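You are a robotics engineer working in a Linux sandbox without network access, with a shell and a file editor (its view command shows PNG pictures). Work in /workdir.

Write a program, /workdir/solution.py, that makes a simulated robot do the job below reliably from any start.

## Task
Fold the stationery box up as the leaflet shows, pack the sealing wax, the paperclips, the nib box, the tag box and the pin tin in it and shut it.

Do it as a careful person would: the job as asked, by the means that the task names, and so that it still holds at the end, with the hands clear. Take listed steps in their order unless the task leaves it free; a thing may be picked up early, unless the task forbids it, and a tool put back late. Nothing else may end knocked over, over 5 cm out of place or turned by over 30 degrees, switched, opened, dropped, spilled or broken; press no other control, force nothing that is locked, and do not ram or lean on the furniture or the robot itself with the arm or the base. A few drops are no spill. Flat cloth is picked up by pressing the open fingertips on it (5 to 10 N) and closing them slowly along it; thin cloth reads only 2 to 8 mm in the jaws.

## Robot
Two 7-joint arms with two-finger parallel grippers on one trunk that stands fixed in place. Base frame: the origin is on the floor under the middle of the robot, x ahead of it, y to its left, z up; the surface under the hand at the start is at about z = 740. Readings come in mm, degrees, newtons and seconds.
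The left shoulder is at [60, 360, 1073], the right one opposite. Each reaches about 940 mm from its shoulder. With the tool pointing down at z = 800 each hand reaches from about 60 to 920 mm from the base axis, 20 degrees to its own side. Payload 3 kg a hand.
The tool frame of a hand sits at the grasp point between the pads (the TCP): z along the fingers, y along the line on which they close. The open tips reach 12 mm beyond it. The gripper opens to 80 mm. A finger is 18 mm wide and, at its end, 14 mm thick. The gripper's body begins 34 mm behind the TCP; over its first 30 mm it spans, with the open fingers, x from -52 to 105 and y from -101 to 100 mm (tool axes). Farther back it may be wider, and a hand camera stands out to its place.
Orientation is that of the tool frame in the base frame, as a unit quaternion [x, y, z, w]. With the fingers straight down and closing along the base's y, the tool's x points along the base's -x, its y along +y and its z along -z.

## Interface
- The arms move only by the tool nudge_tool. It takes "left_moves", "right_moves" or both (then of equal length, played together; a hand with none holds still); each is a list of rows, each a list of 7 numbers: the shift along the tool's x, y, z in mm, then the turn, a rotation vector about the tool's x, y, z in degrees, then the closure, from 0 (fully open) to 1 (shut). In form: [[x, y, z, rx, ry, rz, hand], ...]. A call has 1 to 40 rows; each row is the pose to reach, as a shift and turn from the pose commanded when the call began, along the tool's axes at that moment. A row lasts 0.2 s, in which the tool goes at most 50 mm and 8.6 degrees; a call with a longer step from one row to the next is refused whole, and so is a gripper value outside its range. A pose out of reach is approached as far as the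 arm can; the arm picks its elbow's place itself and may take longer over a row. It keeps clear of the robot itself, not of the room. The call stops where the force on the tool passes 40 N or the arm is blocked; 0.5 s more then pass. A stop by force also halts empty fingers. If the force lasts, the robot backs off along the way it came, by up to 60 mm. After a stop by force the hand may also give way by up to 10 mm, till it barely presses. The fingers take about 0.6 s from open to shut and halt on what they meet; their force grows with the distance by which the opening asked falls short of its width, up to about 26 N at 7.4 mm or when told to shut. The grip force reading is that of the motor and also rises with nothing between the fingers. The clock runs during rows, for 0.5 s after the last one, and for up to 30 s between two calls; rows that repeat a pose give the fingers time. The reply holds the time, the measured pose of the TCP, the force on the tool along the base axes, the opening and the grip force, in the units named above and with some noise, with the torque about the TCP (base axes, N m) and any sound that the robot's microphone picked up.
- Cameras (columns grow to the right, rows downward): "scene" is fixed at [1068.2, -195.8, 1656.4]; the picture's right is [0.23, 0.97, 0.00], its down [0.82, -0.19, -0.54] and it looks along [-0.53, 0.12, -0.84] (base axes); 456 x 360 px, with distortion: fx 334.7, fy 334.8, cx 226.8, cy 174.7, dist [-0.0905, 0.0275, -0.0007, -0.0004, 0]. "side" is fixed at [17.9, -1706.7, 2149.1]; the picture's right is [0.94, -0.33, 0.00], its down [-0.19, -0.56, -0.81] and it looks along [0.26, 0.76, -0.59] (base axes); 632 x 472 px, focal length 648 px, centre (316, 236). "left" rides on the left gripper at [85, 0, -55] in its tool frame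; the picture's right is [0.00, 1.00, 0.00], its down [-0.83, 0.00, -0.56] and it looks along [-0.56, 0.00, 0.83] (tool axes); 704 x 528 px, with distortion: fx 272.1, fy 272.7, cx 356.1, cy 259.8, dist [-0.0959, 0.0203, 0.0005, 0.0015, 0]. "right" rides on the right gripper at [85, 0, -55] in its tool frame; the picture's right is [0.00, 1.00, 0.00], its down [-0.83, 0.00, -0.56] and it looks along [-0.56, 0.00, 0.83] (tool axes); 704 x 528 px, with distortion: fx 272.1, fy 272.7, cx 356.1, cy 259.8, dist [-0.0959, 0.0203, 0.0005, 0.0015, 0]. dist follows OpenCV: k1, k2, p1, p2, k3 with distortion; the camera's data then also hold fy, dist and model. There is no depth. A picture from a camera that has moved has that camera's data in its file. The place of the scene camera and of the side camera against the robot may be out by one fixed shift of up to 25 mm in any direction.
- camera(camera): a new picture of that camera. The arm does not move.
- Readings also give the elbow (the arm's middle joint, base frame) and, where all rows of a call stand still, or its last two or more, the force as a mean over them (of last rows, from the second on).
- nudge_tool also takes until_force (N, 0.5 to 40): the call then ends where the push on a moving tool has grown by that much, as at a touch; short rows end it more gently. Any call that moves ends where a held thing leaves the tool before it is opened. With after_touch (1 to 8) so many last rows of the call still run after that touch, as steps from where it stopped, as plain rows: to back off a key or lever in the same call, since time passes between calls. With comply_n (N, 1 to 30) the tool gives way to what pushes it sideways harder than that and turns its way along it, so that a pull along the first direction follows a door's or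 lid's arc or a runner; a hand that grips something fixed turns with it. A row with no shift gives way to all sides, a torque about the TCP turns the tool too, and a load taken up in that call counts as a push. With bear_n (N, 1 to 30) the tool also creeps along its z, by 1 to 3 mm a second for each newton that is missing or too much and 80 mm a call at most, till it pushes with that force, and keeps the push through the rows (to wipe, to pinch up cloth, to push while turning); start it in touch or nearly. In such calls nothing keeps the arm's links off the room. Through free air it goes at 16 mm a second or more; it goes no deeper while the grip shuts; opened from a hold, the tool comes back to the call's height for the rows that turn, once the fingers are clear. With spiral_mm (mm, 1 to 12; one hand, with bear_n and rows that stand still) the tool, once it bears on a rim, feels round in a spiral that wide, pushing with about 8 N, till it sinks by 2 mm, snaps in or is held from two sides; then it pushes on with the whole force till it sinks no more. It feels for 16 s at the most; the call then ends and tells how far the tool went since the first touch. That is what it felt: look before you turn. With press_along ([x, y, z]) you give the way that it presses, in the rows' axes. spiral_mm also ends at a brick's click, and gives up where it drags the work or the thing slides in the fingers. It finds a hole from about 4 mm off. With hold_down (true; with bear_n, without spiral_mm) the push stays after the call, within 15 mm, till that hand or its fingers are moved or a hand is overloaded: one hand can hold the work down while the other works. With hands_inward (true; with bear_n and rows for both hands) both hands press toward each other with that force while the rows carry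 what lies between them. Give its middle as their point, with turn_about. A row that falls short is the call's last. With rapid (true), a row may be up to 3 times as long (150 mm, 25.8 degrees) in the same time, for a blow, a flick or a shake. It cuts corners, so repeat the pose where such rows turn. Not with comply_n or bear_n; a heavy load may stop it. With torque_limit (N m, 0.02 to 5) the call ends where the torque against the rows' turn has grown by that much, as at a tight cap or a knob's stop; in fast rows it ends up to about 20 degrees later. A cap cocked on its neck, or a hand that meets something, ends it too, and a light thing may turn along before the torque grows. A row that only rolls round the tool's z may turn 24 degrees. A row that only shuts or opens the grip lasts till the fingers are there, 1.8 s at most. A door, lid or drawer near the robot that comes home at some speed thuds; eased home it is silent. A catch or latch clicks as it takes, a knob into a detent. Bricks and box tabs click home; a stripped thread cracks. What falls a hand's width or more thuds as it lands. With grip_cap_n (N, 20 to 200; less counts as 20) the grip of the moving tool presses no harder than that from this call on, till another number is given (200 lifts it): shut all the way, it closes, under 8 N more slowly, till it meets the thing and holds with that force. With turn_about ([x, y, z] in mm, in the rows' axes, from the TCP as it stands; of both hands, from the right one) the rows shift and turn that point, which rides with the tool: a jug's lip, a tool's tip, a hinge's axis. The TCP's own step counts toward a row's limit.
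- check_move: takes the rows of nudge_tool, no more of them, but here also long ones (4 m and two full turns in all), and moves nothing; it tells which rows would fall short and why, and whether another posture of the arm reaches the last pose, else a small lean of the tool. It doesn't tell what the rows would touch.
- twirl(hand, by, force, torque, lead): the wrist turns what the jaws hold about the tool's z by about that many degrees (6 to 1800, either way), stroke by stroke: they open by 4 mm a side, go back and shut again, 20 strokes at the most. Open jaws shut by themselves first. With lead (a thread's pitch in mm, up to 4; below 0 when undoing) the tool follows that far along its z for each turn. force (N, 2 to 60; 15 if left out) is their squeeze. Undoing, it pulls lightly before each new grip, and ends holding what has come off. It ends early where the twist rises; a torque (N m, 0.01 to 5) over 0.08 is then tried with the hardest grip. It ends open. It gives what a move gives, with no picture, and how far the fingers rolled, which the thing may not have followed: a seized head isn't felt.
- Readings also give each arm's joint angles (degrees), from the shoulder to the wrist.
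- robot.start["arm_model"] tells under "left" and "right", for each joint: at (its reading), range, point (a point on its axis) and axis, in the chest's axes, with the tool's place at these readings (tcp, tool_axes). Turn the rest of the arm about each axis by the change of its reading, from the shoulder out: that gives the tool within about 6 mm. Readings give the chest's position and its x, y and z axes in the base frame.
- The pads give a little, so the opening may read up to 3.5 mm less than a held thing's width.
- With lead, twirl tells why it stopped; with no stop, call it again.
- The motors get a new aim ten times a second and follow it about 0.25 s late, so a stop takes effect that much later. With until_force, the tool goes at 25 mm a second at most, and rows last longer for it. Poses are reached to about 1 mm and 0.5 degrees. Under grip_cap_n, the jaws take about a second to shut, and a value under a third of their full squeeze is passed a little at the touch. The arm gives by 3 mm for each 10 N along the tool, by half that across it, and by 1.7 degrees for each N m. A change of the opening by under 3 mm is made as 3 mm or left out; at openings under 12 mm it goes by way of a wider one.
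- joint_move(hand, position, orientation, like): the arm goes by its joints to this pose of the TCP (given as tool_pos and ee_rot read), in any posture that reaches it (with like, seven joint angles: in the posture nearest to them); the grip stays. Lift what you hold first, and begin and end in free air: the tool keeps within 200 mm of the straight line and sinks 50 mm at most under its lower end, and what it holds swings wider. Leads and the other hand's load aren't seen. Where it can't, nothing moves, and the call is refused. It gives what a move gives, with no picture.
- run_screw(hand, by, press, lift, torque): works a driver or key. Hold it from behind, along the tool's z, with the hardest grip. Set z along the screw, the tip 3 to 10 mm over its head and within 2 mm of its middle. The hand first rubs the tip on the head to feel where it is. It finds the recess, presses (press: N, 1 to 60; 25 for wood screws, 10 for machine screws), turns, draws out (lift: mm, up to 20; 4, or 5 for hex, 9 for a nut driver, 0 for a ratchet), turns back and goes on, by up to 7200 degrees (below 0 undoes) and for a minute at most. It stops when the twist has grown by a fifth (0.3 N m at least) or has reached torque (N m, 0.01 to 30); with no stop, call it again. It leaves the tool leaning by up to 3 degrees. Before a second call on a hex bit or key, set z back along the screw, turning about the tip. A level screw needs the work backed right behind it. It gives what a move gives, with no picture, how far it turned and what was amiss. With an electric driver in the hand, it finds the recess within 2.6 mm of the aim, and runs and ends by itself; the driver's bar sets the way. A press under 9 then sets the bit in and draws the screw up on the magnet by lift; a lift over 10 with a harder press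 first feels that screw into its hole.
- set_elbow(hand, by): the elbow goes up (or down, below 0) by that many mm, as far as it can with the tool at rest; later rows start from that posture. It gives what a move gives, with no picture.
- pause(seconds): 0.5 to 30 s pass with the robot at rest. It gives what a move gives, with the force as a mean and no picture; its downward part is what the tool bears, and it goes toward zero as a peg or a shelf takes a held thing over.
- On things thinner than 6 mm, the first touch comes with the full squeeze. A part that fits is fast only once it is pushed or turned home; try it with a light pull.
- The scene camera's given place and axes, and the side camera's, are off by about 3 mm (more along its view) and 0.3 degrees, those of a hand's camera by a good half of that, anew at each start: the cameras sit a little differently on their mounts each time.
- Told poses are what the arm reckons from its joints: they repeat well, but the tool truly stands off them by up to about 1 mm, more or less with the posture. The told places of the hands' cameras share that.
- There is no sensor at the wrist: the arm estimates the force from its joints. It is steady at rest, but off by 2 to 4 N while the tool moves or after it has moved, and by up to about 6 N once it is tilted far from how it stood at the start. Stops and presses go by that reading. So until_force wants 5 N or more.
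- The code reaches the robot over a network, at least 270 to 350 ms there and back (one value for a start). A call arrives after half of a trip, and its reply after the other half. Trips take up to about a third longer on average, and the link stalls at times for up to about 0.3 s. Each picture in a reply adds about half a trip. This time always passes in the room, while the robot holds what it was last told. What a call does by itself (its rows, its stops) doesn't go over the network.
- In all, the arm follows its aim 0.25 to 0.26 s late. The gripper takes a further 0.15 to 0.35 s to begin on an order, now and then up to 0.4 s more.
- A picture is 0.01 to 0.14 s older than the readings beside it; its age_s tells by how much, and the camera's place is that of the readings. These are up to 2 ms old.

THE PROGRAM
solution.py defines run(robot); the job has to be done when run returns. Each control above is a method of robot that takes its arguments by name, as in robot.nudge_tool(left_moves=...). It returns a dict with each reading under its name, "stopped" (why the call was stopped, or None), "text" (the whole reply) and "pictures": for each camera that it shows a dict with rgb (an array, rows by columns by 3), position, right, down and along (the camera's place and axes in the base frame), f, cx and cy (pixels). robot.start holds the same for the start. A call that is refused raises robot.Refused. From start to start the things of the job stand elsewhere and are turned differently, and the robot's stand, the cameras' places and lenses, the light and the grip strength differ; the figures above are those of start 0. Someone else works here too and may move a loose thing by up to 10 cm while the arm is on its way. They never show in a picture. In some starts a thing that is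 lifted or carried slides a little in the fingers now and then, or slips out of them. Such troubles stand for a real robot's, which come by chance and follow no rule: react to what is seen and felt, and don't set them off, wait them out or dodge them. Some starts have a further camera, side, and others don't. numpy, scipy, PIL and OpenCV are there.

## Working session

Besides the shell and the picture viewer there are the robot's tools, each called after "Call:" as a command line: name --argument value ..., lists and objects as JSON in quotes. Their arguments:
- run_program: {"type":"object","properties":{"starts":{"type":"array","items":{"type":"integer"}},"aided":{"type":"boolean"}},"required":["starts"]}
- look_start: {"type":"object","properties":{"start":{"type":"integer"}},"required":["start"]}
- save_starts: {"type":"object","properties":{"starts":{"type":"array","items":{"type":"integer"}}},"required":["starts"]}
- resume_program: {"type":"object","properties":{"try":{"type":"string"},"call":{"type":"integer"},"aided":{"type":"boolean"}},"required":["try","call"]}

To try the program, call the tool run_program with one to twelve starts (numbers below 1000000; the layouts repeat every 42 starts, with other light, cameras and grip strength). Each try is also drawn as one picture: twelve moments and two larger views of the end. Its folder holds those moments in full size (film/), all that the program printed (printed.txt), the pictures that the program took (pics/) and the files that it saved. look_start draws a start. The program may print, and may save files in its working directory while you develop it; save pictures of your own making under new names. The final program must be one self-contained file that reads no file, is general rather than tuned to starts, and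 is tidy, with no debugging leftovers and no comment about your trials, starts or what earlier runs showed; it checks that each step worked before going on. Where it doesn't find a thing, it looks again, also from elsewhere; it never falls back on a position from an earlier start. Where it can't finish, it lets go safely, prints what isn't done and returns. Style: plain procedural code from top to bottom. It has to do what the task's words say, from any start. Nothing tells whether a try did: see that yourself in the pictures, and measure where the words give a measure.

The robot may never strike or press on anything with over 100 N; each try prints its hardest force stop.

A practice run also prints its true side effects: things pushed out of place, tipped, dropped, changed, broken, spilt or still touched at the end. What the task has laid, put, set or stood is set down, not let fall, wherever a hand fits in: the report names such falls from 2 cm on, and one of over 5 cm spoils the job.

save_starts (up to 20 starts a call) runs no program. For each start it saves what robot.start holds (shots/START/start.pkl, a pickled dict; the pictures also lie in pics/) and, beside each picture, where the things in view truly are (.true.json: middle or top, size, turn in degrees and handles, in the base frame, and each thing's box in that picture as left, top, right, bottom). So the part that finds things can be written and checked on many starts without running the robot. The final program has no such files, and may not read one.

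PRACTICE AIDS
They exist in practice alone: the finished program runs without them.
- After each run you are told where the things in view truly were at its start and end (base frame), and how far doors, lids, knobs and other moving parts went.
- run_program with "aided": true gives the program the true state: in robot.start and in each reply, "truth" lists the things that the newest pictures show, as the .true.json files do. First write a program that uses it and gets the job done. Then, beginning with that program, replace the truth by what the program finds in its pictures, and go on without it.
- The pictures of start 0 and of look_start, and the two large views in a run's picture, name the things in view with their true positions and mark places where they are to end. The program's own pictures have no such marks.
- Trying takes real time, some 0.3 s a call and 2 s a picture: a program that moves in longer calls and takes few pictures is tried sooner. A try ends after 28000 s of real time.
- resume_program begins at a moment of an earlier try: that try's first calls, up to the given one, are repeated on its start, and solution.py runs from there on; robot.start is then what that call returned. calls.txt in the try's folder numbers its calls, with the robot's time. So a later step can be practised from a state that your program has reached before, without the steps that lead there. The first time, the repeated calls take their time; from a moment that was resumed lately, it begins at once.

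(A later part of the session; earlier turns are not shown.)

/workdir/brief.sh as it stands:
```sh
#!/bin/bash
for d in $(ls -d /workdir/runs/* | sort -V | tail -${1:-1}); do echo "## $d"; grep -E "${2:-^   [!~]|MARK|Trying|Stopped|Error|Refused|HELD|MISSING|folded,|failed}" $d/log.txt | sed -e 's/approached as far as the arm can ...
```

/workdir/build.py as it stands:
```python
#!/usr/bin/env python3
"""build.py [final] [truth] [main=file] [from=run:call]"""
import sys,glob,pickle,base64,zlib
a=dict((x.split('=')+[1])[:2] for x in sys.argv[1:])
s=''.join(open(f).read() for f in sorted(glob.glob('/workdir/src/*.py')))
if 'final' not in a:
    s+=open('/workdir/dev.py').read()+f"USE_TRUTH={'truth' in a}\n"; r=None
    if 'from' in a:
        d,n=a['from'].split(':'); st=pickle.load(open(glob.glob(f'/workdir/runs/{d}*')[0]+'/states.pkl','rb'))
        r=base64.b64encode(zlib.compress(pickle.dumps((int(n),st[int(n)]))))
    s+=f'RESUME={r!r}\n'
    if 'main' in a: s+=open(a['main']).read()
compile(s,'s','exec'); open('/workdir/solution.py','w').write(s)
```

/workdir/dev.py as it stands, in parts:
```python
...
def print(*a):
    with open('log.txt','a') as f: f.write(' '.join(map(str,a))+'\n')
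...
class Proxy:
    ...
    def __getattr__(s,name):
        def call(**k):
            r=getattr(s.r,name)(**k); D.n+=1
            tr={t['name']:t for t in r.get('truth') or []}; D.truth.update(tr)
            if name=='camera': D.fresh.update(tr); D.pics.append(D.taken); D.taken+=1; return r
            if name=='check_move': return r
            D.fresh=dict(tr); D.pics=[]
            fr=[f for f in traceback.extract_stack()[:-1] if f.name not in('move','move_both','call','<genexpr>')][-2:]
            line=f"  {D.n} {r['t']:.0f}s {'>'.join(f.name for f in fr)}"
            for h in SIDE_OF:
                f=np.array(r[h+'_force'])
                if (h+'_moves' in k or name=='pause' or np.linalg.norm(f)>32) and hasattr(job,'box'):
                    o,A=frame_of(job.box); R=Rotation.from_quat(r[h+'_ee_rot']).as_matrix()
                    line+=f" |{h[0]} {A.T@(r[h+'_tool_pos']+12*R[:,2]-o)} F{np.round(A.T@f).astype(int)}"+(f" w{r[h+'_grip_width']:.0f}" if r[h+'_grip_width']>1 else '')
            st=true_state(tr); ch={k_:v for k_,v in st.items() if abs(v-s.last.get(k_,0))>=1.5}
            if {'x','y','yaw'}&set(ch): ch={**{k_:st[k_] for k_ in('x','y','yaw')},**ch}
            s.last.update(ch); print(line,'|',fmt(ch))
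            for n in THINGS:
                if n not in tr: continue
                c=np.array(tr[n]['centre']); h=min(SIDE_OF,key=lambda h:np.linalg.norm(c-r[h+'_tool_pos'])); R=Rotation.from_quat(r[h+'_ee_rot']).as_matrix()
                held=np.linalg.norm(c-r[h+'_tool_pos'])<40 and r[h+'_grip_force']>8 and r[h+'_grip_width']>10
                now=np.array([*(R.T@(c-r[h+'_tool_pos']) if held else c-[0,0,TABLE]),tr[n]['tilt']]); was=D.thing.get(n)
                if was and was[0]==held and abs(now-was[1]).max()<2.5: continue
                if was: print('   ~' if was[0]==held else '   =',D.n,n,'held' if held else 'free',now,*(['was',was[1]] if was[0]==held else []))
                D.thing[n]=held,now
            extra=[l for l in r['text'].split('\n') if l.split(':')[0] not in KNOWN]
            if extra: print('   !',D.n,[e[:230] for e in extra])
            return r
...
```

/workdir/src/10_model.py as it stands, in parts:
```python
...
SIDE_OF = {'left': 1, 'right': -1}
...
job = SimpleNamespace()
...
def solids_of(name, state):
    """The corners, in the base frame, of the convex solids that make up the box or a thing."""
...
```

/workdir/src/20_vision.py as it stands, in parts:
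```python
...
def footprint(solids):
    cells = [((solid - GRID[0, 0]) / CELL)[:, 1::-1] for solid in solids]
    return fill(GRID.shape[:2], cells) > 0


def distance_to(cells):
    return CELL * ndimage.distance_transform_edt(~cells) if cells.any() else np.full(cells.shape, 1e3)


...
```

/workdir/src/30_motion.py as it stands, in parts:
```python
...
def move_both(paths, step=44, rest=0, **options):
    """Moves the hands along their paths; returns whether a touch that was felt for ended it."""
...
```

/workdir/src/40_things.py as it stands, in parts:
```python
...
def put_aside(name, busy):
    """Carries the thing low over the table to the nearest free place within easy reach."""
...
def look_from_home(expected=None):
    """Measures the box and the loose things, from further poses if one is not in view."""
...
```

Call:
run_program --starts '[2,3,4,5,6,7,8,9]' --aided true

```text
start 2: the program ran to its end; ended at 253 s after 134 calls; force stops 0; side effects: vr order nibs broken; vr order tags broken; picture: runs/078_start2/film.png
truly, at the start (base frame, mm): stationery box middle [592.0, 225.0, 741.0], turned 150.0 degrees; sealing wax middle [477.0, -208.0, 749.0], turned -53.0 degrees; stationery box inside top [592.0, 223.0, 743.0], turned 150.0 degrees; paperclips middle [641.0, -162.0, 750.0], turned 13.0 degrees; nib box middle [470.0, 564.0, 749.0], turned 7.0 degrees; tag box middle [613.0, 489.0, 749.0], turned -143.0 degrees; pin tin middle [534.0, -334.0, 750.0], turned -13.0 degrees; stationery box right front ear middle [542.0, 378.0, 741.0], turned to -0.0 degrees (shut 90.0, open 0.0); stationery box inner wall middle [672.0, 363.0, 741.0], turned to 0.0 degrees (shut 90.0, open 0.0); stationery box right side middle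 [488.0, 285.0, 741.0], turned to 0.0 degrees (shut 90.0, open 0.0); stationery box wall top middle [659.0, 340.0, 741.0], turned to -0.0 degrees (shut 90.0, open 0.0); stationery box front wall middle [645.0, 317.0, 741.0], turned to -0.0 degrees (shut 90.0, open 0.0); stationery box lid flap middle [441.0, -37.0, 741.0], turned to 0.0 degrees (shut 90.0, open 0.0); stationery box lid middle [489.0, 46.0, 741.0], turned to 0.0 degrees (shut 90.0, open 0.0); stationery box right lid wing middle [392.0, 99.0, 741.0], turned to 0.0 degrees (shut 90.0, open 0.0); stationery box right back ear middle [435.0, 194.0, 741.0], turned to 0.0 degrees (shut 90.0, open 0.0)
truly, at the end (base frame, mm): stationery box middle [592.0, 225.0, 741.0], turned 150.0 degrees; sealing wax middle [476.0, -208.0, 749.0], turned -52.0 degrees; stationery box inside top [592.0, 223.0, 743.0], turned 150.0 degrees; paperclips middle [641.0, -162.0, 750.0], turned 13.0 degrees; nib box middle [467.0, 564.0, 749.0], turned 6.0 degrees; tag box middle [612.0, 489.0, 749.0], turned -143.0 degrees; pin tin middle [534.0, -335.0, 750.0], turned -12.0 degrees; stationery box right side middle [488.0, 285.0, 741.0], turned to 0.0 degrees (shut 90.0, open 0.0); stationery box back wall middle [539.0, 133.0, 741.0], turned to -0.0 degrees (shut 90.0, open 0.0); stationery box right back ear middle [435.0, 194.0, 741.0], turned to 0.0 degrees (shut 90.0, open 0.0); stationery box front wall middle [645.0, 317.0, 741.0], turned to -0.0 degrees (shut 90.0, open 0.0); stationery box right front ear middle [542.0, 378.0, 741.0], turned to -0.0 degrees (shut 90.0, open 0.0); stationery box wall top middle [659.0, 340.0, 741.0], turned to -0.0 degrees (shut 90.0, open 0.0); stationery box left side middle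 [697.0, 165.0, 741.0], turned to 0.0 degrees (shut 90.0, open 0.0); stationery box left back ear middle [644.0, 74.0, 741.0], turned to 0.0 degrees (shut 90.0, open 0.0); stationery box inner wall middle [672.0, 363.0, 741.0], turned to 0.0 degrees (shut 90.0, open 0.0)
truly, parts that move: stationery box right front ear turns from 90 (shut) to 0 (open) degrees: -0 at the start, -0 to -0 on the way, -0 at the end; stationery box inner wall turns from 90 (shut) to 0 (open) degrees: 0 at the start, 0 to 0 on the way, 0 at the end; stationery box right side turns from 90 (shut) to 0 (open) degrees: 0 at the start, 0 to 0 on the way, 0 at the end; stationery box wall top turns from 90 (shut) to 0 (open) degrees: -0 at the start, -0 to -0 on the way, -0 at the end; stationery box front wall turns from 90 (shut) to 0 (open) degrees: -0 at the start, -0 to -0 on the way, -0 at the end; stationery box lid flap turns from 90 (shut) to 0 (open) degrees: 0 at the start, 0 to 0 on the way, 0 at the end; stationery box lid turns from 90 (shut) to 0 (open) degrees: 0 at the start, 0 to 0 on the way, 0 at the end; stationery box right lid wing turns from 90 (shut) to 0 (open) degrees: 0 at the start, 0 to 0 on the way, 0 at the end

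start 3: the program ran to its end; ended at 207 s after 107 calls; force stops 0; side effects: none; picture: runs/078_start3/film.png
truly, at the start (base frame, mm): stationery box middle [676.0, 169.0, 741.0], turned 29.0 degrees; sealing wax middle [701.0, -332.0, 749.0], turned 177.0 degrees; stationery box inside top [675.0, 170.0, 743.0], turned 29.0 degrees; paperclips middle [773.0, -80.0, 750.0], turned -127.0 degrees; nib box middle [646.0, 643.0, 749.0], turned 86.0 degrees; tag box middle [772.0, 431.0, 749.0], turned -64.0 degrees; pin tin middle [783.0, -214.0, 750.0], turned 59.0 degrees; stationery box left lid wing middle [478.0, 298.0, 741.0], turned to 0.0 degrees (shut 90.0, open 0.0); stationery box lid flap middle [529.0, 433.0, 741.0], turned to 0.0 degrees (shut 90.0, open 0.0); stationery box lid middle [576.0, 349.0, 741.0], turned to 0.0 degrees (shut 90.0, open 0.0); stationery box left back ear middle [520.0, 202.0, 741.0], turned to 0.0 degrees (shut 90.0, open 0.0); stationery box back wall middle [625.0, 261.0, 741.0], turned to -0.0 degrees (shut 90.0, open 0.0); stationery box right lid wing middle [671.0, 405.0, 741.0], turned to 0.0 degrees (shut 90.0, open 0.0); stationery box left front ear middle [623.0, 16.0, 741.0], turned to -0.0 degrees (shut 90.0, open 0.0); stationery box left side middle [570.0, 110.0, 741.0], turned to 0.0 degrees (shut 90.0, open 0.0); stationery box right back ear middle [730.0, 319.0, 741.0], turned to 0.0 degrees (shut 90.0, open 0.0)
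truly, at the end (base frame, mm): stationery box middle [676.0, 169.0, 741.0], turned 29.0 degrees; sealing wax middle [701.0, -333.0, 749.0], turned 177.0 degrees; stationery box inside top [675.0, 170.0, 743.0], turned 29.0 degrees; paperclips middle [773.0, -81.0, 750.0], turned -127.0 degrees; nib box middle [646.0, 643.0, 749.0], turned 86.0 degrees; tag box middle [772.0, 431.0, 749.0], turned -64.0 degrees; pin tin middle [783.0, -214.0, 750.0], turned 60.0 degrees; stationery box left back ear middle [520.0, 202.0, 741.0], turned to 0.0 degrees (shut 90.0, open 0.0); stationery box back wall middle [625.0, 261.0, 741.0], turned to -0.0 degrees (shut 90.0, open 0.0); stationery box left lid wing middle [478.0, 298.0, 741.0], turned to 0.0 degrees (shut 90.0, open 0.0); stationery box left side middle [570.0, 110.0, 741.0], turned to 0.0 degrees (shut 90.0, open 0.0); stationery box lid middle [576.0, 349.0, 741.0], turned to 0.0 degrees (shut 90.0, open 0.0); stationery box lid flap middle [529.0, 433.0, 741.0], turned to 0.0 degrees (shut 90.0, open 0.0); stationery box right back ear middle [730.0, 319.0, 741.0], turned to 0.0 degrees (shut 90.0, open 0.0); stationery box right lid wing middle [671.0, 405.0, 741.0], turned to 0.0 degrees (shut 90.0, open 0.0); stationery box left front ear middle [623.0, 16.0, 741.0], turned to -0.0 degrees (shut 90.0, open 0.0)
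truly, parts that move: stationery box left lid wing turns from 90 (shut) to 0 (open) degrees: 0 at the start, 0 to 0 on the way, 0 at the end; stationery box lid flap turns from 90 (shut) to 0 (open) degrees: 0 at the start, 0 to 0 on the way, 0 at the end; stationery box lid turns from 90 (shut) to 0 (open) degrees: 0 at the start, 0 to 0 on the way, 0 at the end; stationery box left back ear turns from 90 (shut) to 0 (open) degrees: 0 at the start, 0 to 0 on the way, 0 at the end; stationery box back wall turns from 90 (shut) to 0 (open) degrees: -0 at the start, -0 to -0 on the way, -0 at the end; stationery box right lid wing turns from 90 (shut) to 0 (open) degrees: 0 at the start, 0 to 0 on the way, 0 at the end; stationery box left front ear turns from 90 (shut) to 0 (open) degrees: -0 at the start, -0 to -0 on the way, -0 at the end; stationery box left side turns from 90 (shut) to 0 (open) degrees: 0 at the start, 0 to 0 on the way, 0 at the end

start 4: the program ran to its end; ended at 198 s after 107 calls; force stops 0; side effects: none; picture: runs/078_start4/film.png
truly, at the start (base frame, mm): stationery box middle [555.0, -100.0, 741.0], turned -10.0 degrees; sealing wax middle [614.0, -404.0, 749.0], turned 78.0 degrees; stationery box inside top [555.0, -99.0, 743.0], turned -10.0 degrees; paperclips middle [508.0, -334.0, 750.0], turned -104.0 degrees; nib box middle [540.0, 356.0, 749.0], turned -110.0 degrees; tag box middle [705.0, 324.0, 749.0], turned 107.0 degrees; pin tin middle [679.0, -314.0, 750.0], turned 120.0 degrees; stationery box lid flap middle [608.0, 197.0, 741.0], turned to 0.0 degrees (shut 90.0, open 0.0); stationery box lid middle [591.0, 103.0, 741.0], turned to 0.0 degrees (shut 90.0, open 0.0); stationery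 box right lid wing middle [701.0, 86.0, 741.0], turned to 0.0 degrees (shut 90.0, open 0.0); stationery box left lid wing middle [483.0, 125.0, 741.0], turned to 0.0 degrees (shut 90.0, open 0.0); stationery box inner wall middle [527.0, -258.0, 741.0], turned to 0.0 degrees (shut 90.0, open 0.0); stationery box wall top middle [532.0, -231.0, 741.0], turned to -0.0 degrees (shut 90.0, open 0.0); stationery box front wall middle [537.0, -204.0, 741.0], turned to -0.0 degrees (shut 90.0, open 0.0); stationery box right front ear middle [655.0, -227.0, 741.0], turned to -0.0 degrees (shut 90.0, open 0.0); stationery box back wall middle [574.0, 4.0, 741.0], turned to -0.0 degrees (shut 90.0, open 0.0)
truly, at the end (base frame, mm): stationery box middle [555.0, -100.0, 741.0], turned -10.0 degrees; sealing wax middle [613.0, -405.0, 749.0], turned 78.0 degrees; stationery box inside top [555.0, -99.0, 743.0], turned -10.0 degrees; paperclips middle [507.0, -333.0, 750.0], turned -104.0 degrees; nib box middle [540.0, 357.0, 749.0], turned -109.0 degrees; tag box middle [706.0, 324.0, 749.0], turned 107.0 degrees; pin tin middle [679.0, -314.0, 750.0], turned 121.0 degrees; stationery box wall top middle [532.0, -231.0, 741.0], turned to -0.0 degrees (shut 90.0, open 0.0); stationery box front wall middle [537.0, -204.0, 741.0], turned to -0.0 degrees (shut 90.0, open 0.0); stationery box inner wall middle [527.0, -258.0, 741.0], turned to 0.0 degrees (shut 90.0, open 0.0); stationery box lid flap middle [608.0, 197.0, 741.0], turned to 0.0 degrees (shut 90.0, open 0.0); stationery box right front ear middle [655.0, -227.0, 741.0], turned to -0.0 degrees (shut 90.0, open 0.0); stationery box left lid wing middle [483.0, 125.0, 741.0], turned to 0.0 degrees (shut 90.0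, open 0.0); stationery box left front ear middle [418.0, -185.0, 741.0], turned to -0.0 degrees (shut 90.0, open 0.0); stationery box lid middle [591.0, 103.0, 741.0], turned to 0.0 degrees (shut 90.0, open 0.0); stationery box right side middle [674.0, -121.0, 741.0], turned to 0.0 degrees (shut 90.0, open 0.0)
truly, parts that move: stationery box lid flap turns from 90 (shut) to 0 (open) degrees: 0 at the start, 0 to 0 on the way, 0 at the end; stationery box lid turns from 90 (shut) to 0 (open) degrees: 0 at the start, 0 to 0 on the way, 0 at the end; stationery box right lid wing turns from 90 (shut) to 0 (open) degrees: 0 at the start, 0 to 0 on the way, 0 at the end; stationery box left lid wing turns from 90 (shut) to 0 (open) degrees: 0 at the start, 0 to 0 on the way, 0 at the end; stationery box inner wall turns from 90 (shut) to 0 (open) degrees: 0 at the start, 0 to 0 on the way, 0 at the end; stationery box wall top turns from 90 (shut) to 0 (open) degrees: -0 at the start, -0 to -0 on the way, -0 at the end; stationery box front wall turns from 90 (shut) to 0 (open) degrees: -0 at the start, -0 to -0 on the way, -0 at the end; stationery box right front ear turns from 90 (shut) to 0 (open) degrees: -0 at the start, -0 to -0 on the way, -0 at the end

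start 5: the program ran to its end; ended at 202 s after 114 calls; force stops 0; side effects: none; picture: runs/078_start5/film.png
truly, at the start (base frame, mm): stationery box middle [574.0, 23.0, 741.0], turned 18.0 degrees; sealing wax middle [609.0, -234.0, 749.0], turned -37.0 degrees; stationery box inside top [574.0, 24.0, 743.0], turned 18.0 degrees; paperclips middle [748.0, -189.0, 750.0], turned -106.0 degrees; nib box middle [440.0, 445.0, 749.0], turned 111.0 degrees; tag box middle [634.0, 399.0, 749.0], turned 85.0 degrees; pin tin middle [488.0, -332.0, 750.0], turned -88.0 degrees; stationery box lid middle [510.0, 219.0, 741.0], turned to 0.0 degrees (shut 90.0, open 0.0); stationery box lid flap middle [480.0, 310.0, 741.0], turned to 0.0 degrees (shut 90.0, open 0.0); stationery box left lid wing middle [404.0, 187.0, 741.0], turned to 0.0 degrees (shut 90.0, open 0.0); stationery box back wall middle [541.0, 123.0, 741.0], turned to -0.0 degrees (shut 90.0, open 0.0); stationery box right lid wing middle [614.0, 256.0, 741.0], turned to 0.0 degrees (shut 90.0, open 0.0); stationery box left back ear middle [427.0, 85.0, 741.0], turned to 0.0 degrees (shut 90.0, open 0.0); stationery box right back ear middle [656.0, 160.0, 741.0], turned to 0.0 degrees (shut 90.0, open 0.0); stationery box inner wall middle [624.0, -129.0, 741.0], turned to 0.0 degrees (shut 90.0, open 0.0); stationery box left front ear middle [493.0, -117.0, 741.0], turned to -0.0 degrees (shut 90.0, open 0.0)
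truly, at the end (base frame, mm): stationery box middle [574.0, 23.0, 741.0], turned 18.0 degrees; sealing wax middle [609.0, -234.0, 749.0], turned -37.0 degrees; stationery box inside top [574.0, 24.0, 743.0], turned 18.0 degrees; paperclips middle [748.0, -189.0, 750.0], turned -105.0 degrees; nib box middle [440.0, 445.0, 749.0], turned 110.0 degrees; tag box middle [634.0, 399.0, 749.0], turned 85.0 degrees; pin tin middle [551.0, -313.0, 750.0], turned -88.0 degrees; stationery box lid middle [510.0, 219.0, 741.0], turned to 0.0 degrees (shut 90.0, open 0.0); stationery box right lid wing middle [614.0, 256.0, 741.0], turned to 0.0 degrees (shut 90.0, open 0.0); stationery box lid flap middle [480.0, 310.0, 741.0], turned to 0.0 degrees (shut 90.0, open 0.0); stationery box back wall middle [541.0, 123.0, 741.0], turned to -0.0 degrees (shut 90.0, open 0.0); stationery box left front ear middle [493.0, -117.0, 741.0], turned to -0.0 degrees (shut 90.0, open 0.0); stationery box inner wall middle [624.0, -129.0, 741.0], turned to 0.0 degrees (shut 90.0, open 0.0); stationery box right back ear middle [656.0, 160.0, 741.0], turned to 0.0 degrees (shut 90.0, open 0.0); stationery box left lid wing middle [404.0, 187.0, 741.0], turned to 0.0 degrees (shut 90.0, open 0.0); stationery box wall top middle [616.0, -104.0, 741.0], turned to -0.0 degrees (shut 90.0, open 0.0)
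truly, parts that move: stationery box lid turns from 90 (shut) to 0 (open) degrees: 0 at the start, 0 to 0 on the way, 0 at the end; stationery box lid flap turns from 90 (shut) to 0 (open) degrees: 0 at the start, 0 to 0 on the way, 0 at the end; stationery box left lid wing turns from 90 (shut) to 0 (open) degrees: 0 at the start, 0 to 0 on the way, 0 at the end; stationery box back wall turns from 90 (shut) to 0 (open) degrees: -0 at the start, -0 to -0 on the way, -0 at the end; stationery box right lid wing turns from 90 (shut) to 0 (open) degrees: 0 at the start, 0 to 0 on the way, 0 at the end; stationery box left back ear turns from 90 (shut) to 0 (open) degrees: 0 at the start, 0 to 0 on the way, 0 at the end; stationery box right back ear turns from 90 (shut) to 0 (open) degrees: 0 at the start, 0 to 0 on the way, 0 at the end; stationery box inner wall turns from 90 (shut) to 0 (open) degrees: 0 at the start, 0 to 0 on the way, 0 at the end

start 6: the program ran to its end; ended at 228 s after 114 calls; force stops 0; side effects: none; picture: runs/078_start6/film.png
truly, at the start (base frame, mm): stationery box middle [654.0, 146.0, 741.0], turned -159.0 degrees; sealing wax middle [588.0, -294.0, 749.0], turned -66.0 degrees; stationery box inside top [655.0, 144.0, 743.0], turned -159.0 degrees; paperclips middle [820.0, -366.0, 750.0], turned -163.0 degrees; nib box middle [656.0, 498.0, 749.0], turned -22.0 degrees; tag box middle [718.0, 400.0, 749.0], turned 35.0 degrees; pin tin middle [682.0, -270.0, 750.0], turned 119.0 degrees; stationery box inner wall middle [596.0, 295.0, 741.0], turned to 0.0 degrees (shut 90.0, open 0.0); stationery box wall top middle [606.0, 270.0, 741.0], turned to -0.0 degrees (shut 90.0, open 0.0); stationery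 box front wall middle [616.0, 244.0, 741.0], turned to -0.0 degrees (shut 90.0, open 0.0); stationery box left front ear middle [728.0, 289.0, 741.0], turned to -0.0 degrees (shut 90.0, open 0.0); stationery box right front ear middle [503.0, 202.0, 741.0], turned to -0.0 degrees (shut 90.0, open 0.0); stationery box right lid wing middle [626.0, -89.0, 741.0], turned to 0.0 degrees (shut 90.0, open 0.0); stationery box left side middle [766.0, 189.0, 741.0], turned to 0.0 degrees (shut 90.0, open 0.0); stationery box right side middle [541.0, 102.0, 741.0], turned to 0.0 degrees (shut 90.0, open 0.0); stationery box lid flap middle [763.0, -136.0, 741.0], turned to 0.0 degrees (shut 90.0, open 0.0)
truly, at the end (base frame, mm): stationery box middle [654.0, 146.0, 741.0], turned -159.0 degrees; sealing wax middle [587.0, -294.0, 749.0], turned -66.0 degrees; stationery box inside top [655.0, 144.0, 743.0], turned -159.0 degrees; paperclips middle [819.0, -365.0, 750.0], turned -162.0 degrees; nib box middle [657.0, 498.0, 749.0], turned -23.0 degrees; tag box middle [779.0, 430.0, 749.0], turned 34.0 degrees; pin tin middle [682.0, -269.0, 750.0], turned 119.0 degrees; stationery box right front ear middle [503.0, 202.0, 741.0], turned to -0.0 degrees (shut 90.0, open 0.0); stationery box wall top middle [606.0, 270.0, 741.0], turned to -0.0 degrees (shut 90.0, open 0.0); stationery box front wall middle [616.0, 244.0, 741.0], turned to -0.0 degrees (shut 90.0, open 0.0); stationery box inner wall middle [596.0, 295.0, 741.0], turned to 0.0 degrees (shut 90.0, open 0.0); stationery box right side middle [541.0, 102.0, 741.0], turned to 0.0 degrees (shut 90.0, open 0.0); stationery box right lid wing middle [626.0, -89.0, 741.0], turned to 0.0 degrees (shut 90.0,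 open 0.0); stationery box left front ear middle [728.0, 289.0, 741.0], turned to -0.0 degrees (shut 90.0, open 0.0); stationery box right back ear middle [580.0, 4.0, 741.0], turned to 0.0 degrees (shut 90.0, open 0.0); stationery box left side middle [766.0, 189.0, 741.0], turned to 0.0 degrees (shut 90.0, open 0.0)
truly, parts that move: stationery box inner wall turns from 90 (shut) to 0 (open) degrees: 0 at the start, 0 to 0 on the way, 0 at the end; stationery box wall top turns from 90 (shut) to 0 (open) degrees: -0 at the start, -0 to -0 on the way, -0 at the end; stationery box front wall turns from 90 (shut) to 0 (open) degrees: -0 at the start, -0 to -0 on the way, -0 at the end; stationery box left front ear turns from 90 (shut) to 0 (open) degrees: -0 at the start, -0 to -0 on the way, -0 at the end; stationery box right front ear turns from 90 (shut) to 0 (open) degrees: -0 at the start, -0 to -0 on the way, -0 at the end; stationery box right lid wing turns from 90 (shut) to 0 (open) degrees: 0 at the start, 0 to 0 on the way, 0 at the end; stationery box left side turns from 90 (shut) to 0 (open) degrees: 0 at the start, 0 to 0 on the way, 0 at the end; stationery box right side turns from 90 (shut) to 0 (open) degrees: 0 at the start, 0 to 0 on the way, 0 at the end

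start 7: the program ran to its end; ended at 228 s after 127 calls; force stops 0; side effects: vr order tags broken; picture: runs/078_start7/film.png
truly, at the start (base frame, mm): stationery box middle [711.0, 138.0, 741.0], turned -6.0 degrees; sealing wax middle [811.0, -219.0, 749.0], turned -163.0 degrees; stationery box inside top [711.0, 139.0, 743.0], turned -6.0 degrees; paperclips middle [651.0, -172.0, 750.0], turned -55.0 degrees; nib box middle [541.0, 619.0, 749.0], turned -79.0 degrees; tag box middle [550.0, 499.0, 749.0], turned 140.0 degrees; pin tin middle [819.0, -110.0, 750.0], turned -7.0 degrees; stationery box left back ear middle [602.0, 255.0, 741.0], turned to 0.0 degrees (shut 90.0, open 0.0); stationery box left lid wing middle [623.0, 357.0, 741.0], turned to 0.0 degrees (shut 90.0, open 0.0); stationery box left side middle [591.0, 150.0, 741.0], turned to 0.0 degrees (shut 90.0, open 0.0); stationery box lid middle [732.0, 343.0, 741.0], turned to 0.0 degrees (shut 90.0, open 0.0); stationery box back wall middle [722.0, 243.0, 741.0], turned to -0.0 degrees (shut 90.0, open 0.0); stationery box lid flap middle [743.0, 438.0, 741.0], turned to 0.0 degrees (shut 90.0, open 0.0); stationery box left front ear middle [580.0, 43.0, 741.0], turned to -0.0 degrees (shut 90.0, open 0.0)
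truly, at the end (base frame, mm): stationery box middle [711.0, 138.0, 741.0], turned -6.0 degrees; sealing wax middle [812.0, -219.0, 749.0], turned -163.0 degrees; stationery box inside top [711.0, 139.0, 743.0], turned -6.0 degrees; paperclips middle [650.0, -171.0, 750.0], turned -55.0 degrees; nib box middle [540.0, 618.0, 749.0], turned -79.0 degrees; tag box middle [551.0, 500.0, 749.0], turned 140.0 degrees; pin tin middle [818.0, -109.0, 750.0], turned -7.0 degrees; stationery box left back ear middle [602.0, 255.0, 741.0], turned to 0.0 degrees (shut 90.0, open 0.0); stationery box left side middle [591.0, 150.0, 741.0], turned to 0.0 degrees (shut 90.0, open 0.0); stationery box left lid wing middle [623.0, 357.0, 741.0], turned to 0.0 degrees (shut 90.0, open 0.0); stationery box back wall middle [722.0, 243.0, 741.0], turned to -0.0 degrees (shut 90.0, open 0.0); stationery box left front ear middle [580.0, 43.0, 741.0], turned to -0.0 degrees (shut 90.0, open 0.0); stationery box lid middle [732.0, 343.0, 741.0], turned to 0.0 degrees (shut 90.0, open 0.0); stationery box front wall middle [700.0, 32.0, 741.0], turned to -0.0 degrees (shut 90.0, open 0.0); stationery box inner wall middle [694.0, -22.0, 741.0], turned to 0.0 degrees (shut 90.0, open 0.0); stationery box wall top middle [697.0, 5.0, 741.0], turned to -0.0 degrees (shut 90.0, open 0.0)
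truly, parts that move: stationery box left back ear turns from 90 (shut) to 0 (open) degrees: 0 at the start, 0 to 0 on the way, 0 at the end; stationery box left lid wing turns from 90 (shut) to 0 (open) degrees: 0 at the start, 0 to 0 on the way, 0 at the end; stationery box left side turns from 90 (shut) to 0 (open) degrees: 0 at the start, 0 to 0 on the way, 0 at the end; stationery box lid turns from 90 (shut) to 0 (open) degrees: 0 at the start, 0 to 0 on the way, 0 at the end; stationery box back wall turns from 90 (shut) to 0 (open) degrees: -0 at the start, -0 to -0 on the way, -0 at the end; stationery box lid flap turns from 90 (shut) to 0 (open) degrees: 0 at the start, 0 to 0 on the way, 0 at the end; stationery box left front ear turns from 90 (shut) to 0 (open) degrees: -0 at the start, -0 to -0 on the way, -0 at the end; stationery box inner wall turns from 90 (shut) to 0 (open) degrees: 0 at the start, 0 to 0 on the way, 0 at the end

start 8: the program ran to its end; ended at 243 s after 125 calls; force stops 0; side effects: vr order wax was dropped, not set down; sealing wax was let fall 8 cm into its place; picture: runs/078_start8/film.png
truly, at the start (base frame, mm): stationery box middle [644.0, 79.0, 741.0], turned 4.0 degrees; sealing wax middle [705.0, -262.0, 749.0], turned -74.0 degrees; stationery box inside top [644.0, 81.0, 743.0], turned 4.0 degrees; paperclips middle [606.0, -188.0, 750.0], turned -55.0 degrees; nib box middle [560.0, 553.0, 749.0], turned -146.0 degrees; tag box middle [607.0, 480.0, 749.0], turned 13.0 degrees; pin tin middle [484.0, -167.0, 750.0], turned 159.0 degrees; stationery box left lid wing middle [520.0, 281.0, 741.0], turned to 0.0 degrees (shut 90.0, open 0.0); stationery box inner wall middle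 [655.0, -80.0, 741.0], turned to 0.0 degrees (shut 90.0, open 0.0); stationery box wall top middle [653.0, -54.0, 741.0], turned to -0.0 degrees (shut 90.0, open 0.0); stationery box left back ear middle [517.0, 176.0, 741.0], turned to 0.0 degrees (shut 90.0, open 0.0); stationery box front wall middle [651.0, -26.0, 741.0], turned to -0.0 degrees (shut 90.0, open 0.0); stationery box lid middle [630.0, 285.0, 741.0], turned to 0.0 degrees (shut 90.0, open 0.0); stationery box lid flap middle [624.0, 381.0, 741.0], turned to 0.0 degrees (shut 90.0, open 0.0); stationery box right front ear middle [772.0, -20.0, 741.0], turned to -0.0 degrees (shut 90.0, open 0.0); stationery box left front ear middle [531.0, -36.0, 741.0], turned to -0.0 degrees (shut 90.0, open 0.0)
truly, at the end (base frame, mm): stationery box middle [644.0, 80.0, 742.0], turned 4.0 degrees; sealing wax middle [639.0, -144.0, 751.0], turned -71.0 degrees; stationery box inside top [644.0, 81.0, 743.0], turned 4.0 degrees; paperclips middle [604.0, -189.0, 750.0], turned -56.0 degrees; nib box middle [560.0, 553.0, 749.0], turned -146.0 degrees; tag box middle [607.0, 479.0, 749.0], turned 13.0 degrees; pin tin middle [484.0, -166.0, 750.0], turned 159.0 degrees; stationery box left lid wing middle [520.0, 281.0, 741.0], turned to 0.0 degrees (shut 90.0, open 0.0); stationery box left back ear middle [517.0, 176.0, 742.0], turned to 0.0 degrees (shut 90.0, open 0.0); stationery box lid middle [630.0, 285.0, 741.0], turned to 0.0 degrees (shut 90.0, open 0.0); stationery box back wall middle [637.0, 185.0, 742.0], turned to -0.0 degrees (shut 90.0, open 0.0); stationery box left side middle [524.0, 71.0, 742.0], turned to 0.0 degrees (shut 90.0, open 0.0); stationery box lid flap middle [624.0, 381.0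, 741.0], turned to 0.0 degrees (shut 90.0, open 0.0); stationery box inner wall middle [655.0, -80.0, 741.0], turned to 0.0 degrees (shut 90.0, open 0.0); stationery box left front ear middle [531.0, -36.0, 742.0], turned to 0.0 degrees (shut 90.0, open 0.0); stationery box right lid wing middle [740.0, 296.0, 741.0], turned to 0.0 degrees (shut 90.0, open 0.0)
truly, parts that move: stationery box left lid wing turns from 90 (shut) to 0 (open) degrees: 0 at the start, 0 to 0 on the way, 0 at the end; stationery box inner wall turns from 90 (shut) to 0 (open) degrees: 0 at the start, 0 to 0 on the way, 0 at the end; stationery box wall top turns from 90 (shut) to 0 (open) degrees: -0 at the start, -0 to -0 on the way, -0 at the end; stationery box left back ear turns from 90 (shut) to 0 (open) degrees: 0 at the start, 0 to 0 on the way, 0 at the end; stationery box front wall turns from 90 (shut) to 0 (open) degrees: -0 at the start, -0 to -0 on the way, -0 at the end; stationery box lid turns from 90 (shut) to 0 (open) degrees: 0 at the start, 0 to 0 on the way, 0 at the end; stationery box lid flap turns from 90 (shut) to 0 (open) degrees: 0 at the start, 0 to 0 on the way, 0 at the end; stationery box right front ear turns from 90 (shut) to 0 (open) degrees: -0 at the start, -0 to -0 on the way, 0 at the end

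start 9: the program ran to its end; ended at 265 s after 139 calls; force stops 0; side effects: none; picture: runs/078_start9/film.png
truly, at the start (base frame, mm): stationery box middle [551.0, 229.0, 741.0], turned -171.0 degrees; sealing wax middle [571.0, -232.0, 749.0], turned -125.0 degrees; stationery box inside top [551.0, 228.0, 743.0], turned -171.0 degrees; paperclips middle [680.0, -238.0, 750.0], turned 82.0 degrees; nib box middle [429.0, 444.0, 749.0], turned 149.0 degrees; tag box middle [650.0, 506.0, 749.0], turned 38.0 degrees; pin tin middle [663.0, -354.0, 750.0], turned 159.0 degrees; stationery box right lid wing middle [472.0, 6.0, 741.0], turned to 0.0 degrees (shut 90.0, open 0.0); stationery box inner wall middle [527.0, 388.0, 741.0], turned to 0.0 degrees (shut 90.0, open 0.0); stationery box wall top middle [531.0, 361.0, 741.0], turned to -0.0 degrees (shut 90.0, open 0.0); stationery box front wall middle [535.0, 334.0, 741.0], turned to -0.0 degrees (shut 90.0, open 0.0); stationery box lid flap middle [595.0, -70.0, 741.0], turned to 0.0 degrees (shut 90.0, open 0.0); stationery box lid middle [581.0, 25.0, 741.0], turned to 0.0 degrees (shut 90.0, open 0.0); stationery box right front ear middle [415.0, 318.0, 741.0], turned to -0.0 degrees (shut 90.0, open 0.0); stationery box left front ear middle [654.0, 354.0, 741.0], turned to -0.0 degrees (shut 90.0, open 0.0); stationery box right back ear middle [447.0, 107.0, 741.0], turned to 0.0 degrees (shut 90.0, open 0.0)
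truly, at the end (base frame, mm): stationery box middle [551.0, 229.0, 741.0], turned -171.0 degrees; sealing wax middle [481.0, -206.0, 749.0], turned -124.0 degrees; stationery box inside top [551.0, 228.0, 743.0], turned -171.0 degrees; paperclips middle [680.0, -238.0, 750.0], turned 82.0 degrees; nib box middle [429.0, 444.0, 749.0], turned 149.0 degrees; tag box middle [650.0, 506.0, 749.0], turned 38.0 degrees; pin tin middle [612.0, -145.0, 750.0], turned 171.0 degrees; stationery box front wall middle [535.0, 334.0, 741.0], turned to -0.0 degrees (shut 90.0, open 0.0); stationery box back wall middle [566.0, 125.0, 741.0], turned to -0.0 degrees (shut 90.0, open 0.0); stationery box right side middle [431.0, 212.0, 741.0], turned to 0.0 degrees (shut 90.0, open 0.0); stationery box wall top middle [531.0, 361.0, 741.0], turned to -0.0 degrees (shut 90.0, open 0.0); stationery box left side middle [670.0, 247.0, 741.0], turned to 0.0 degrees (shut 90.0, open 0.0); stationery box right front ear middle [415.0, 318.0, 741.0], turned to -0.0 degrees (shut 90.0, open 0.0); stationery box right back ear middle [447.0, 107.0, 741.0], turned to 0.0 degrees (shut 90.0, open 0.0); stationery box inner wall middle [527.0, 388.0, 741.0], turned to 0.0 degrees (shut 90.0, open 0.0); stationery box left front ear middle [654.0, 354.0, 741.0], turned to -0.0 degrees (shut 90.0, open 0.0)
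truly, parts that move: stationery box right lid wing turns from 90 (shut) to 0 (open) degrees: 0 at the start, 0 to 0 on the way, 0 at the end; stationery box inner wall turns from 90 (shut) to 0 (open) degrees: 0 at the start, 0 to 0 on the way, 0 at the end; stationery box wall top turns from 90 (shut) to 0 (open) degrees: -0 at the start, -0 to -0 on the way, -0 at the end; stationery box front wall turns from 90 (shut) to 0 (open) degrees: -0 at the start, -0 to -0 on the way, -0 at the end; stationery box lid flap turns from 90 (shut) to 0 (open) degrees: 0 at the start, 0 to 0 on the way, 0 at the end; stationery box lid turns from 90 (shut) to 0 (open) degrees: 0 at the start, 0 to 0 on the way, 0 at the end; stationery box right front ear turns from 90 (shut) to 0 (open) degrees: -0 at the start, -0 to -0 on the way, -0 at the end; stationery box left front ear turns from 90 (shut) to 0 (open) degrees: -0 at the start, -0 to -0 on the way, -0 at the end
```

```bash
cd /workdir && ./brief.sh 8 '^   [!~]|Trying|Stopped|Error|Refused|MISSING|failed|Trouble'; awk '/^MARK/{n++} n>=3&&n<=4' runs/078_start8/log.txt | cut -c1-150
```

```text
## /workdir/runs/078_start2
   ! 20 ['heard: crack']
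Trying again the nib box is not square in the fingers
   ! 92 ['heard: crack']
Trying again the nib box is not square in the fingers
Trying again the nib box is not square in the fingers

## /workdir/runs/078_start3

## /workdir/runs/078_start4

## /workdir/runs/078_start5
   ~ 34 pin tin free [551.0 -313.0 10.0 0.0] was [488.0 -332.0 10.0 0.0]
Trying again the pin tin has moved

## /workdir/runs/078_start6
   ~ 15 tag box free [773.0 427.0 9.0 0.0] was [718.0 400.0 9.0 0.0]
Trying again the tag box has moved
   ~ 17 tag box free [779.0 429.0 9.0 0.0] was [773.0 427.0 9.0 0.0]

## /workdir/runs/078_start7
   ! 20 ['heard: crack']
Trying again the tag box is not square in the fingers
Trying again the tag box is not square in the fingers
Trying again the tag box is not square in the fingers

## /workdir/runs/078_start8
   ! 61 ['stopped in row 7 (right hand): the held thing left the tool
Trying again stopped in row 7 (right hand): the held thing left the tool
   ! 72 ["stopped in row 5 (right hand): the force on the tool changed by as much as was asked
   ! 73 ["stopped in row 5 (right hand): the force on the tool changed by as much as was asked
Trying again a finger met something beside the sealing wax
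   ! 82 ["stopped in row 5 (right hand): the force on the tool changed by as much as was asked
   ! 83 ["stopped in row 5 (right hand): the force on the tool changed by as much as was asked
Trying again a finger met something beside the sealing wax
   ~ 97 nib box held [-0.7 0.6 11.0 0.0] was [0.8 0.4 8.5 0.0]
   ! 100 ["stopped in row 3 (left hand): the force on the tool changed by as much as was asked

## /workdir/runs/078_start9
   ! 43 ['heard: thud', 'stopped in row 4 (right hand): the held thing left the tool
Trying again stopped in row 4 (right hand): the held thing left the tool
   ! 57 ['stopped in row 4 (right hand): the held thing left the tool
Trying again stopped in row 4 (right hand): the held thing left the tool
   ~ 60 sealing wax free [481.0 -207.0 9.0 0.0] was [571.0 -232.0 9.0 0.0]
   ~ 112 nib box held [-0.3 0.1 11.0 0.0] was [-0.2 -0.1 7.6 0.0]
   ~ 113 nib box held [0.3 -0.1 15.5 1.0] was [-0.3 0.1 11.0 0.0]
   ! 114 ["stopped in row 3 (left hand): the force on the tool changed by as much as was asked
   ! 115 ["stopped in row 4 (left hand): the force on the tool changed by as much as was asked
   ~ 130 paperclips held [-0.3 -0.3 13.5 1.0] was [0.2 -0.1 6.4 0.0]
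   ~ 132 paperclips held [-0.4 -0.0 19.2 1.0] was [-0.3 -0.3 13.5 1.0]
   ! 133 ["stopped in row 2 (right hand): the force on the tool changed by as much as was asked
   ! 134 ["stopped in row 5 (right hand): the force on the tool changed by as much as was asked

MARK 50 93s main [10  6  0] [19 -4  0]
  51 99s main>pick |l [-93.5 157.6 253.6] F[0 0 1] w80 |r [35.7 -345.3 137.6] F[-1 -1 -1] w80 | 
THINGS 52 sealing wax 704.2 -262.4 0.0 -74.0 err[-0.8 -0.4 -0.0]
  53 102s main>pick |r [36.4 -345.8 53.1] F[-2  0  0] w80 | 
THINGS 54 sealing wax 703.9 -262.1 0.0 -74.0 err[-1.1 -0.1 -0.0]
  55 104s main>pick |r [36.7 -344.2 29.5] F[-1  0  1] w54 | 
  56 106s pick>lower |r [36.5 -344.1 9.4] F[-2  0  1] w54 | 
  57 108s pick>lower |r [36.6 -344.2 4.5] F[-2  0  2] w54 | 
  58 110s pick>set_width |r [36.7 -344.2 4.6] F[-1  0  2] w39 | 
   = 58 sealing wax held [0.4 0.2 7.6 0.0]
  59 112s run>main |r [36.2 -344.0 34.5] F[ 0 -1 -2] w39 | 
  60 114s run>main |r [36.5 -344.1 89.6] F[-1  0 -2] w39 | 
  61 116s main>carry |l [-91.8 177.2 253.1] F[ 0 -1 -1] w80 |r [-47.4 -192.1 88.4] F[ 0 -1  0] w17 | 
   = 61 sealing wax free [639.0 -144.0 11.0 2.0]
   ! 61 ['stopped in row 7 (right hand): the held thing left the tool; the commanded pose is now the measured one']
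Trying again stopped in row 7 (right hand): the held thing left the tool; the commanded pose is now the measured one
  62 118s let_go>set_width |r [-47.2 -192.3 88.4] F[ 0 -1  1] w24 | 
  63 119s go_home>let_go |r [-47.9 -192.3 118.6] F[ 0 -1 -1] w24 | 
  64 124s look_from_home>go_home |l [-93.2 157.7 253.2] F[1 1 0] w80 |r [-124.8 -301.3 253.4] F[-1  1  0] w80 | 
LOOK 66 643.8 79.4 3.9 ERR -0.5 -0.3 0.0 0.1s
THINGS 66 sealing wax 638.3 -144.3 0.0 108.7 err[-0.7 -0.3 -0.3]
MARK 66 124s main [10  6  0] [21 -6  0]
  67 130s main>pick |l [-93.5 156.8 252.6] F[ 1  2 -1] w80 |r [-21.1 -223.5 137.3] F[-2  0  1] w80 | 
THINGS 68 sealing wax 638.3 -144.1 0.0 -70.6 err[-0.7 -0.1 0.4]
  69 133s main>pick |r [-20.9 -223.1 52.4] F[-1  1  3] w80 | 
THINGS 70 sealing wax 637.9 -144.1 0.0 -70.7 err[-1.1 -0.1 0.3]
  71 135s main>pick |r [-21.0 -222.9 30.5] F[-2  1  2] w54 | 
  72 137s pick>lower |r [-20.2 -222.6 19.9] F[-1  1  2] w54 | 
   ! 72 ["stopped in row 5 (right hand): the force on the tool changed by as much as was asked; the commanded pose now lies on the row's line, as far 
  73 139s pick>lower |r [-20.8 -222.5 19.7] F[0 0 1] w54 | 
   ! 73 ["stopped in row 5 (right hand): the force on the tool changed by as much as was asked; the commanded pose now lies on the row's line, as far 
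Trying again a finger met something beside the sealing wax
  74 144s look_from_home>go_home |l [-93.5 156.8 252.6] F[1 0 0] w80 |r [-126.5 -301.7 251.6] F[0 0 0] w80 | 
LOOK 76 644.1 79.5 3.9 ERR -0.1 -0.2 0.0 0.1s
```

```bash
cd /workdir && awk '/^  (37|38|39|4[0-3]|5[4-7]|109|11[0-6]|12[7-9]|13[0-5]) /||/^   [=~] /' runs/078_start9/log.txt | cut -c1-140 | sed -e 's/|l \[[^]]*\] F\[[^]]*\] w80 //' -e 's/|r \[[^]]*\] F\[[^]]*\] w80 //' | tail -48; grep -A3 -E "^  (19|91) " runs/078_start2/log.txt | cut -c1-120; for k in 2 3 4 5 6 7 8 9; do echo $k $(grep "pick>set_width" runs/078_start$k/log.txt | grep -o " w[0-9]*"); done; cat runs/078_start2/printed.txt | head
```

```text
   = 20 tag box held [1.6 0.5 7.4 0.0]
   = 27 tag box free [650.0 506.0 9.0 0.0]
  37 69s pick>lower |r [-27.8 594.4 9.5] F[0 0 1] w58 | 
  38 70s pick>lower |r [-27.4 594.1 4.1] F[-1  0  1] w58 | 
  39 72s pick>set_width |r [-27.4 594.1 4.2] F[-1  0  1] w42 | 
   = 39 pin tin held [1.2 -0.2 6.2 0.0]
  40 74s run>main |r [-27.1 594.0 34.4] F[0 0 0] w42 | 
  41 76s run>main |r [-27.0 593.9 89.7] F[0 0 0] w42 | 
  42 80s main>carry |r [0.9 334.6 88.1] F[-1 -1  0] w42 | 
  43 81s main>carry |r [-9.6 425.1 89.0] F[1 0 0] w12 | 
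   = 43 pin tin free [611.0 -147.0 10.0 0.0]
  54 99s pick>lower |r [-5.5 381.1 9.4] F[0 0 1] w58 | 
  55 101s pick>lower |r [-5.5 381.7 4.6] F[ 0 -2  1] w58 | 
  56 103s pick>set_width |r [-5.5 381.7 4.7] F[ 0 -2  1] w42 | 
   = 56 pin tin held [1.7 0.2 6.7 0.0]
  57 105s run>main |r [-5.9 381.9 33.8] F[0 0 0] w12 | 
   = 57 pin tin free [612.0 -146.0 10.0 0.0]
   ~ 60 sealing wax free [481.0 -207.0 9.0 0.0] was [571.0 -232.0 9.0 0.0]
   = 70 pin tin held [0.4 -0.3 6.7 0.0]
   = 77 pin tin free [612.0 -145.0 10.0 0.0]
   = 90 sealing wax held [0.6 -0.0 8.1 0.0]
   = 97 sealing wax free [481.0 -206.0 9.0 0.0]
  109 202s pick>set_width |l [88.7 -228.7 4.6] F[ 2 -1  1] w53 | 
   = 109 nib box held [-0.2 -0.1 7.6 0.0]
  110 204s run>main |l [88.4 -228.2 34.2] F[ 1 -2 -2] w53 | 
  111 205s run>main |l [88.6 -228.6 89.8] F[ 2  0 -2] w53 | 
  112 210s main>carry |l [-28.2 137.0 88.0] F[ 1 -2  0] w53 | 
   ~ 112 nib box held [-0.3 0.1 11.0 0.0] was [-0.2 -0.1 7.6 0.0]
  113 215s main>carry |l [89.2 -227.3 19.5] F[ 1 -1  1] w53 | 
   ~ 113 nib box held [0.3 -0.1 15.5 1.0] was [-0.3 0.1 11.0 0.0]
  114 217s main>lower |l [88.4 -228.4 12.7] F[0 0 0] w53 | 
  115 218s main>lower |l [88.3 -228.1 12.4] F[ 1 -1 -1] w53 | 
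  116 220s let_go>set_width |l [88.6 -228.8 12.4] F[ 1 -1  1] w60 | 
   = 116 nib box free [429.0 444.0 9.0 0.0]
  127 240s pick>lower |r [-60.3 482.8 4.1] F[ 0 -1  1] w74 | 
  128 242s pick>set_width |r [-60.4 482.7 4.4] F[ 0 -1  1] w58 | 
   = 128 paperclips held [0.2 -0.1 6.4 0.0]
  129 244s run>main |r [-60.2 482.6 34.1] F[ 1  0 -1] w58 | 
  130 246s run>main |r [-59.9 483.3 89.5] F[ 1  1 -1] w58 | 
   ~ 130 paperclips held [-0.3 -0.3 13.5 1.0] was [0.2 -0.1 6.4 0.0]
  131 249s main>carry |r [-1.4 334.6 88.0] F[ 0 -1 -1] w58 | 
  132 253s main>carry |r [-60.9 482.8 19.2] F[ 1  0 -1] w58 | 
   ~ 132 paperclips held [-0.4 -0.0 19.2 1.0] was [-0.3 -0.3 13.5 1.0]
  133 254s main>lower |r [-61.2 482.5 16.7] F[ 0  0 -1] w58 | 
  134 256s main>lower |r [-61.2 482.8 16.6] F[1 0 0] w58 | 
  135 258s let_go>set_width |r [-60.5 481.9 16.5] F[ 0 -1  0] w65 | 
   = 135 paperclips free [680.0 -238.0 10.0 0.0]
  19 31s pick>lower |l [114.5 -240.1 4.1] F[0 1 0] w52 | 
  20 32s pick>set_width |l [114.5 -240.2 4.2] F[ 0  1 -2] w33 | 
   = 20 tag box held [1.8 -0.1 7.2 0.0]
   ! 20 ['heard: crack']
--
  91 173s pick>lower |l [277.6 -229.8 4.7] F[-1  0 -1] w69 | 
  92 175s pick>set_width |l [277.4 -229.7 4.7] F[-1  0 -1] w49 | 
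   = 92 nib box held [0.6 -0.1 7.7 0.0]
   ! 92 ['heard: crack']
2 w33 w42 w37 w50 w49 w49 w58
3 w37 w43 w39 w54 w59
4 w35 w43 w38 w52 w56
5 w37 w42 w39 w54 w58
6 w36 w42 w39 w53 w58
7 w30 w30 w30 w42 w38 w53 w58
8 w37 w42 w39 w53 w58
9 w36 w42 w42 w42 w39 w53 w58
```

```bash
cd /workdir
python3 - <<'E'
p='dev.py'; s=open(p).read()
s=s.replace("""if r[h+'_grip_width']>1 else '')""","""if r[h+'_grip_width']>1 else '')+(f" g{r[h+'_grip_force']:.0f}" if fr[-1].name=='set_width' else '')""")
open(p,'w').write(s)
E
cat > m_slip.py <<'E'
def main():
    move_both({h:[job.aim[h]] for h in SIDE_OF},grip_cap_n=20)
    busy=distance_to(footprint(solids_of('box',job.box)))<80
    for name in (('paperclips','sealing wax') if job.box['yaw']%360<90 else ('tag box','nib box')):
        try: put_aside(name,busy)
        except Trouble as e: print('Trying again',e)
        look_from_home()
E
grep MARK runs/078_start2/log.txt | head -1; ./build.py main=m_slip.py from=078_start8:66
```

```text
MARK 12 18s main [6 9 1] [23 -8  0]
```

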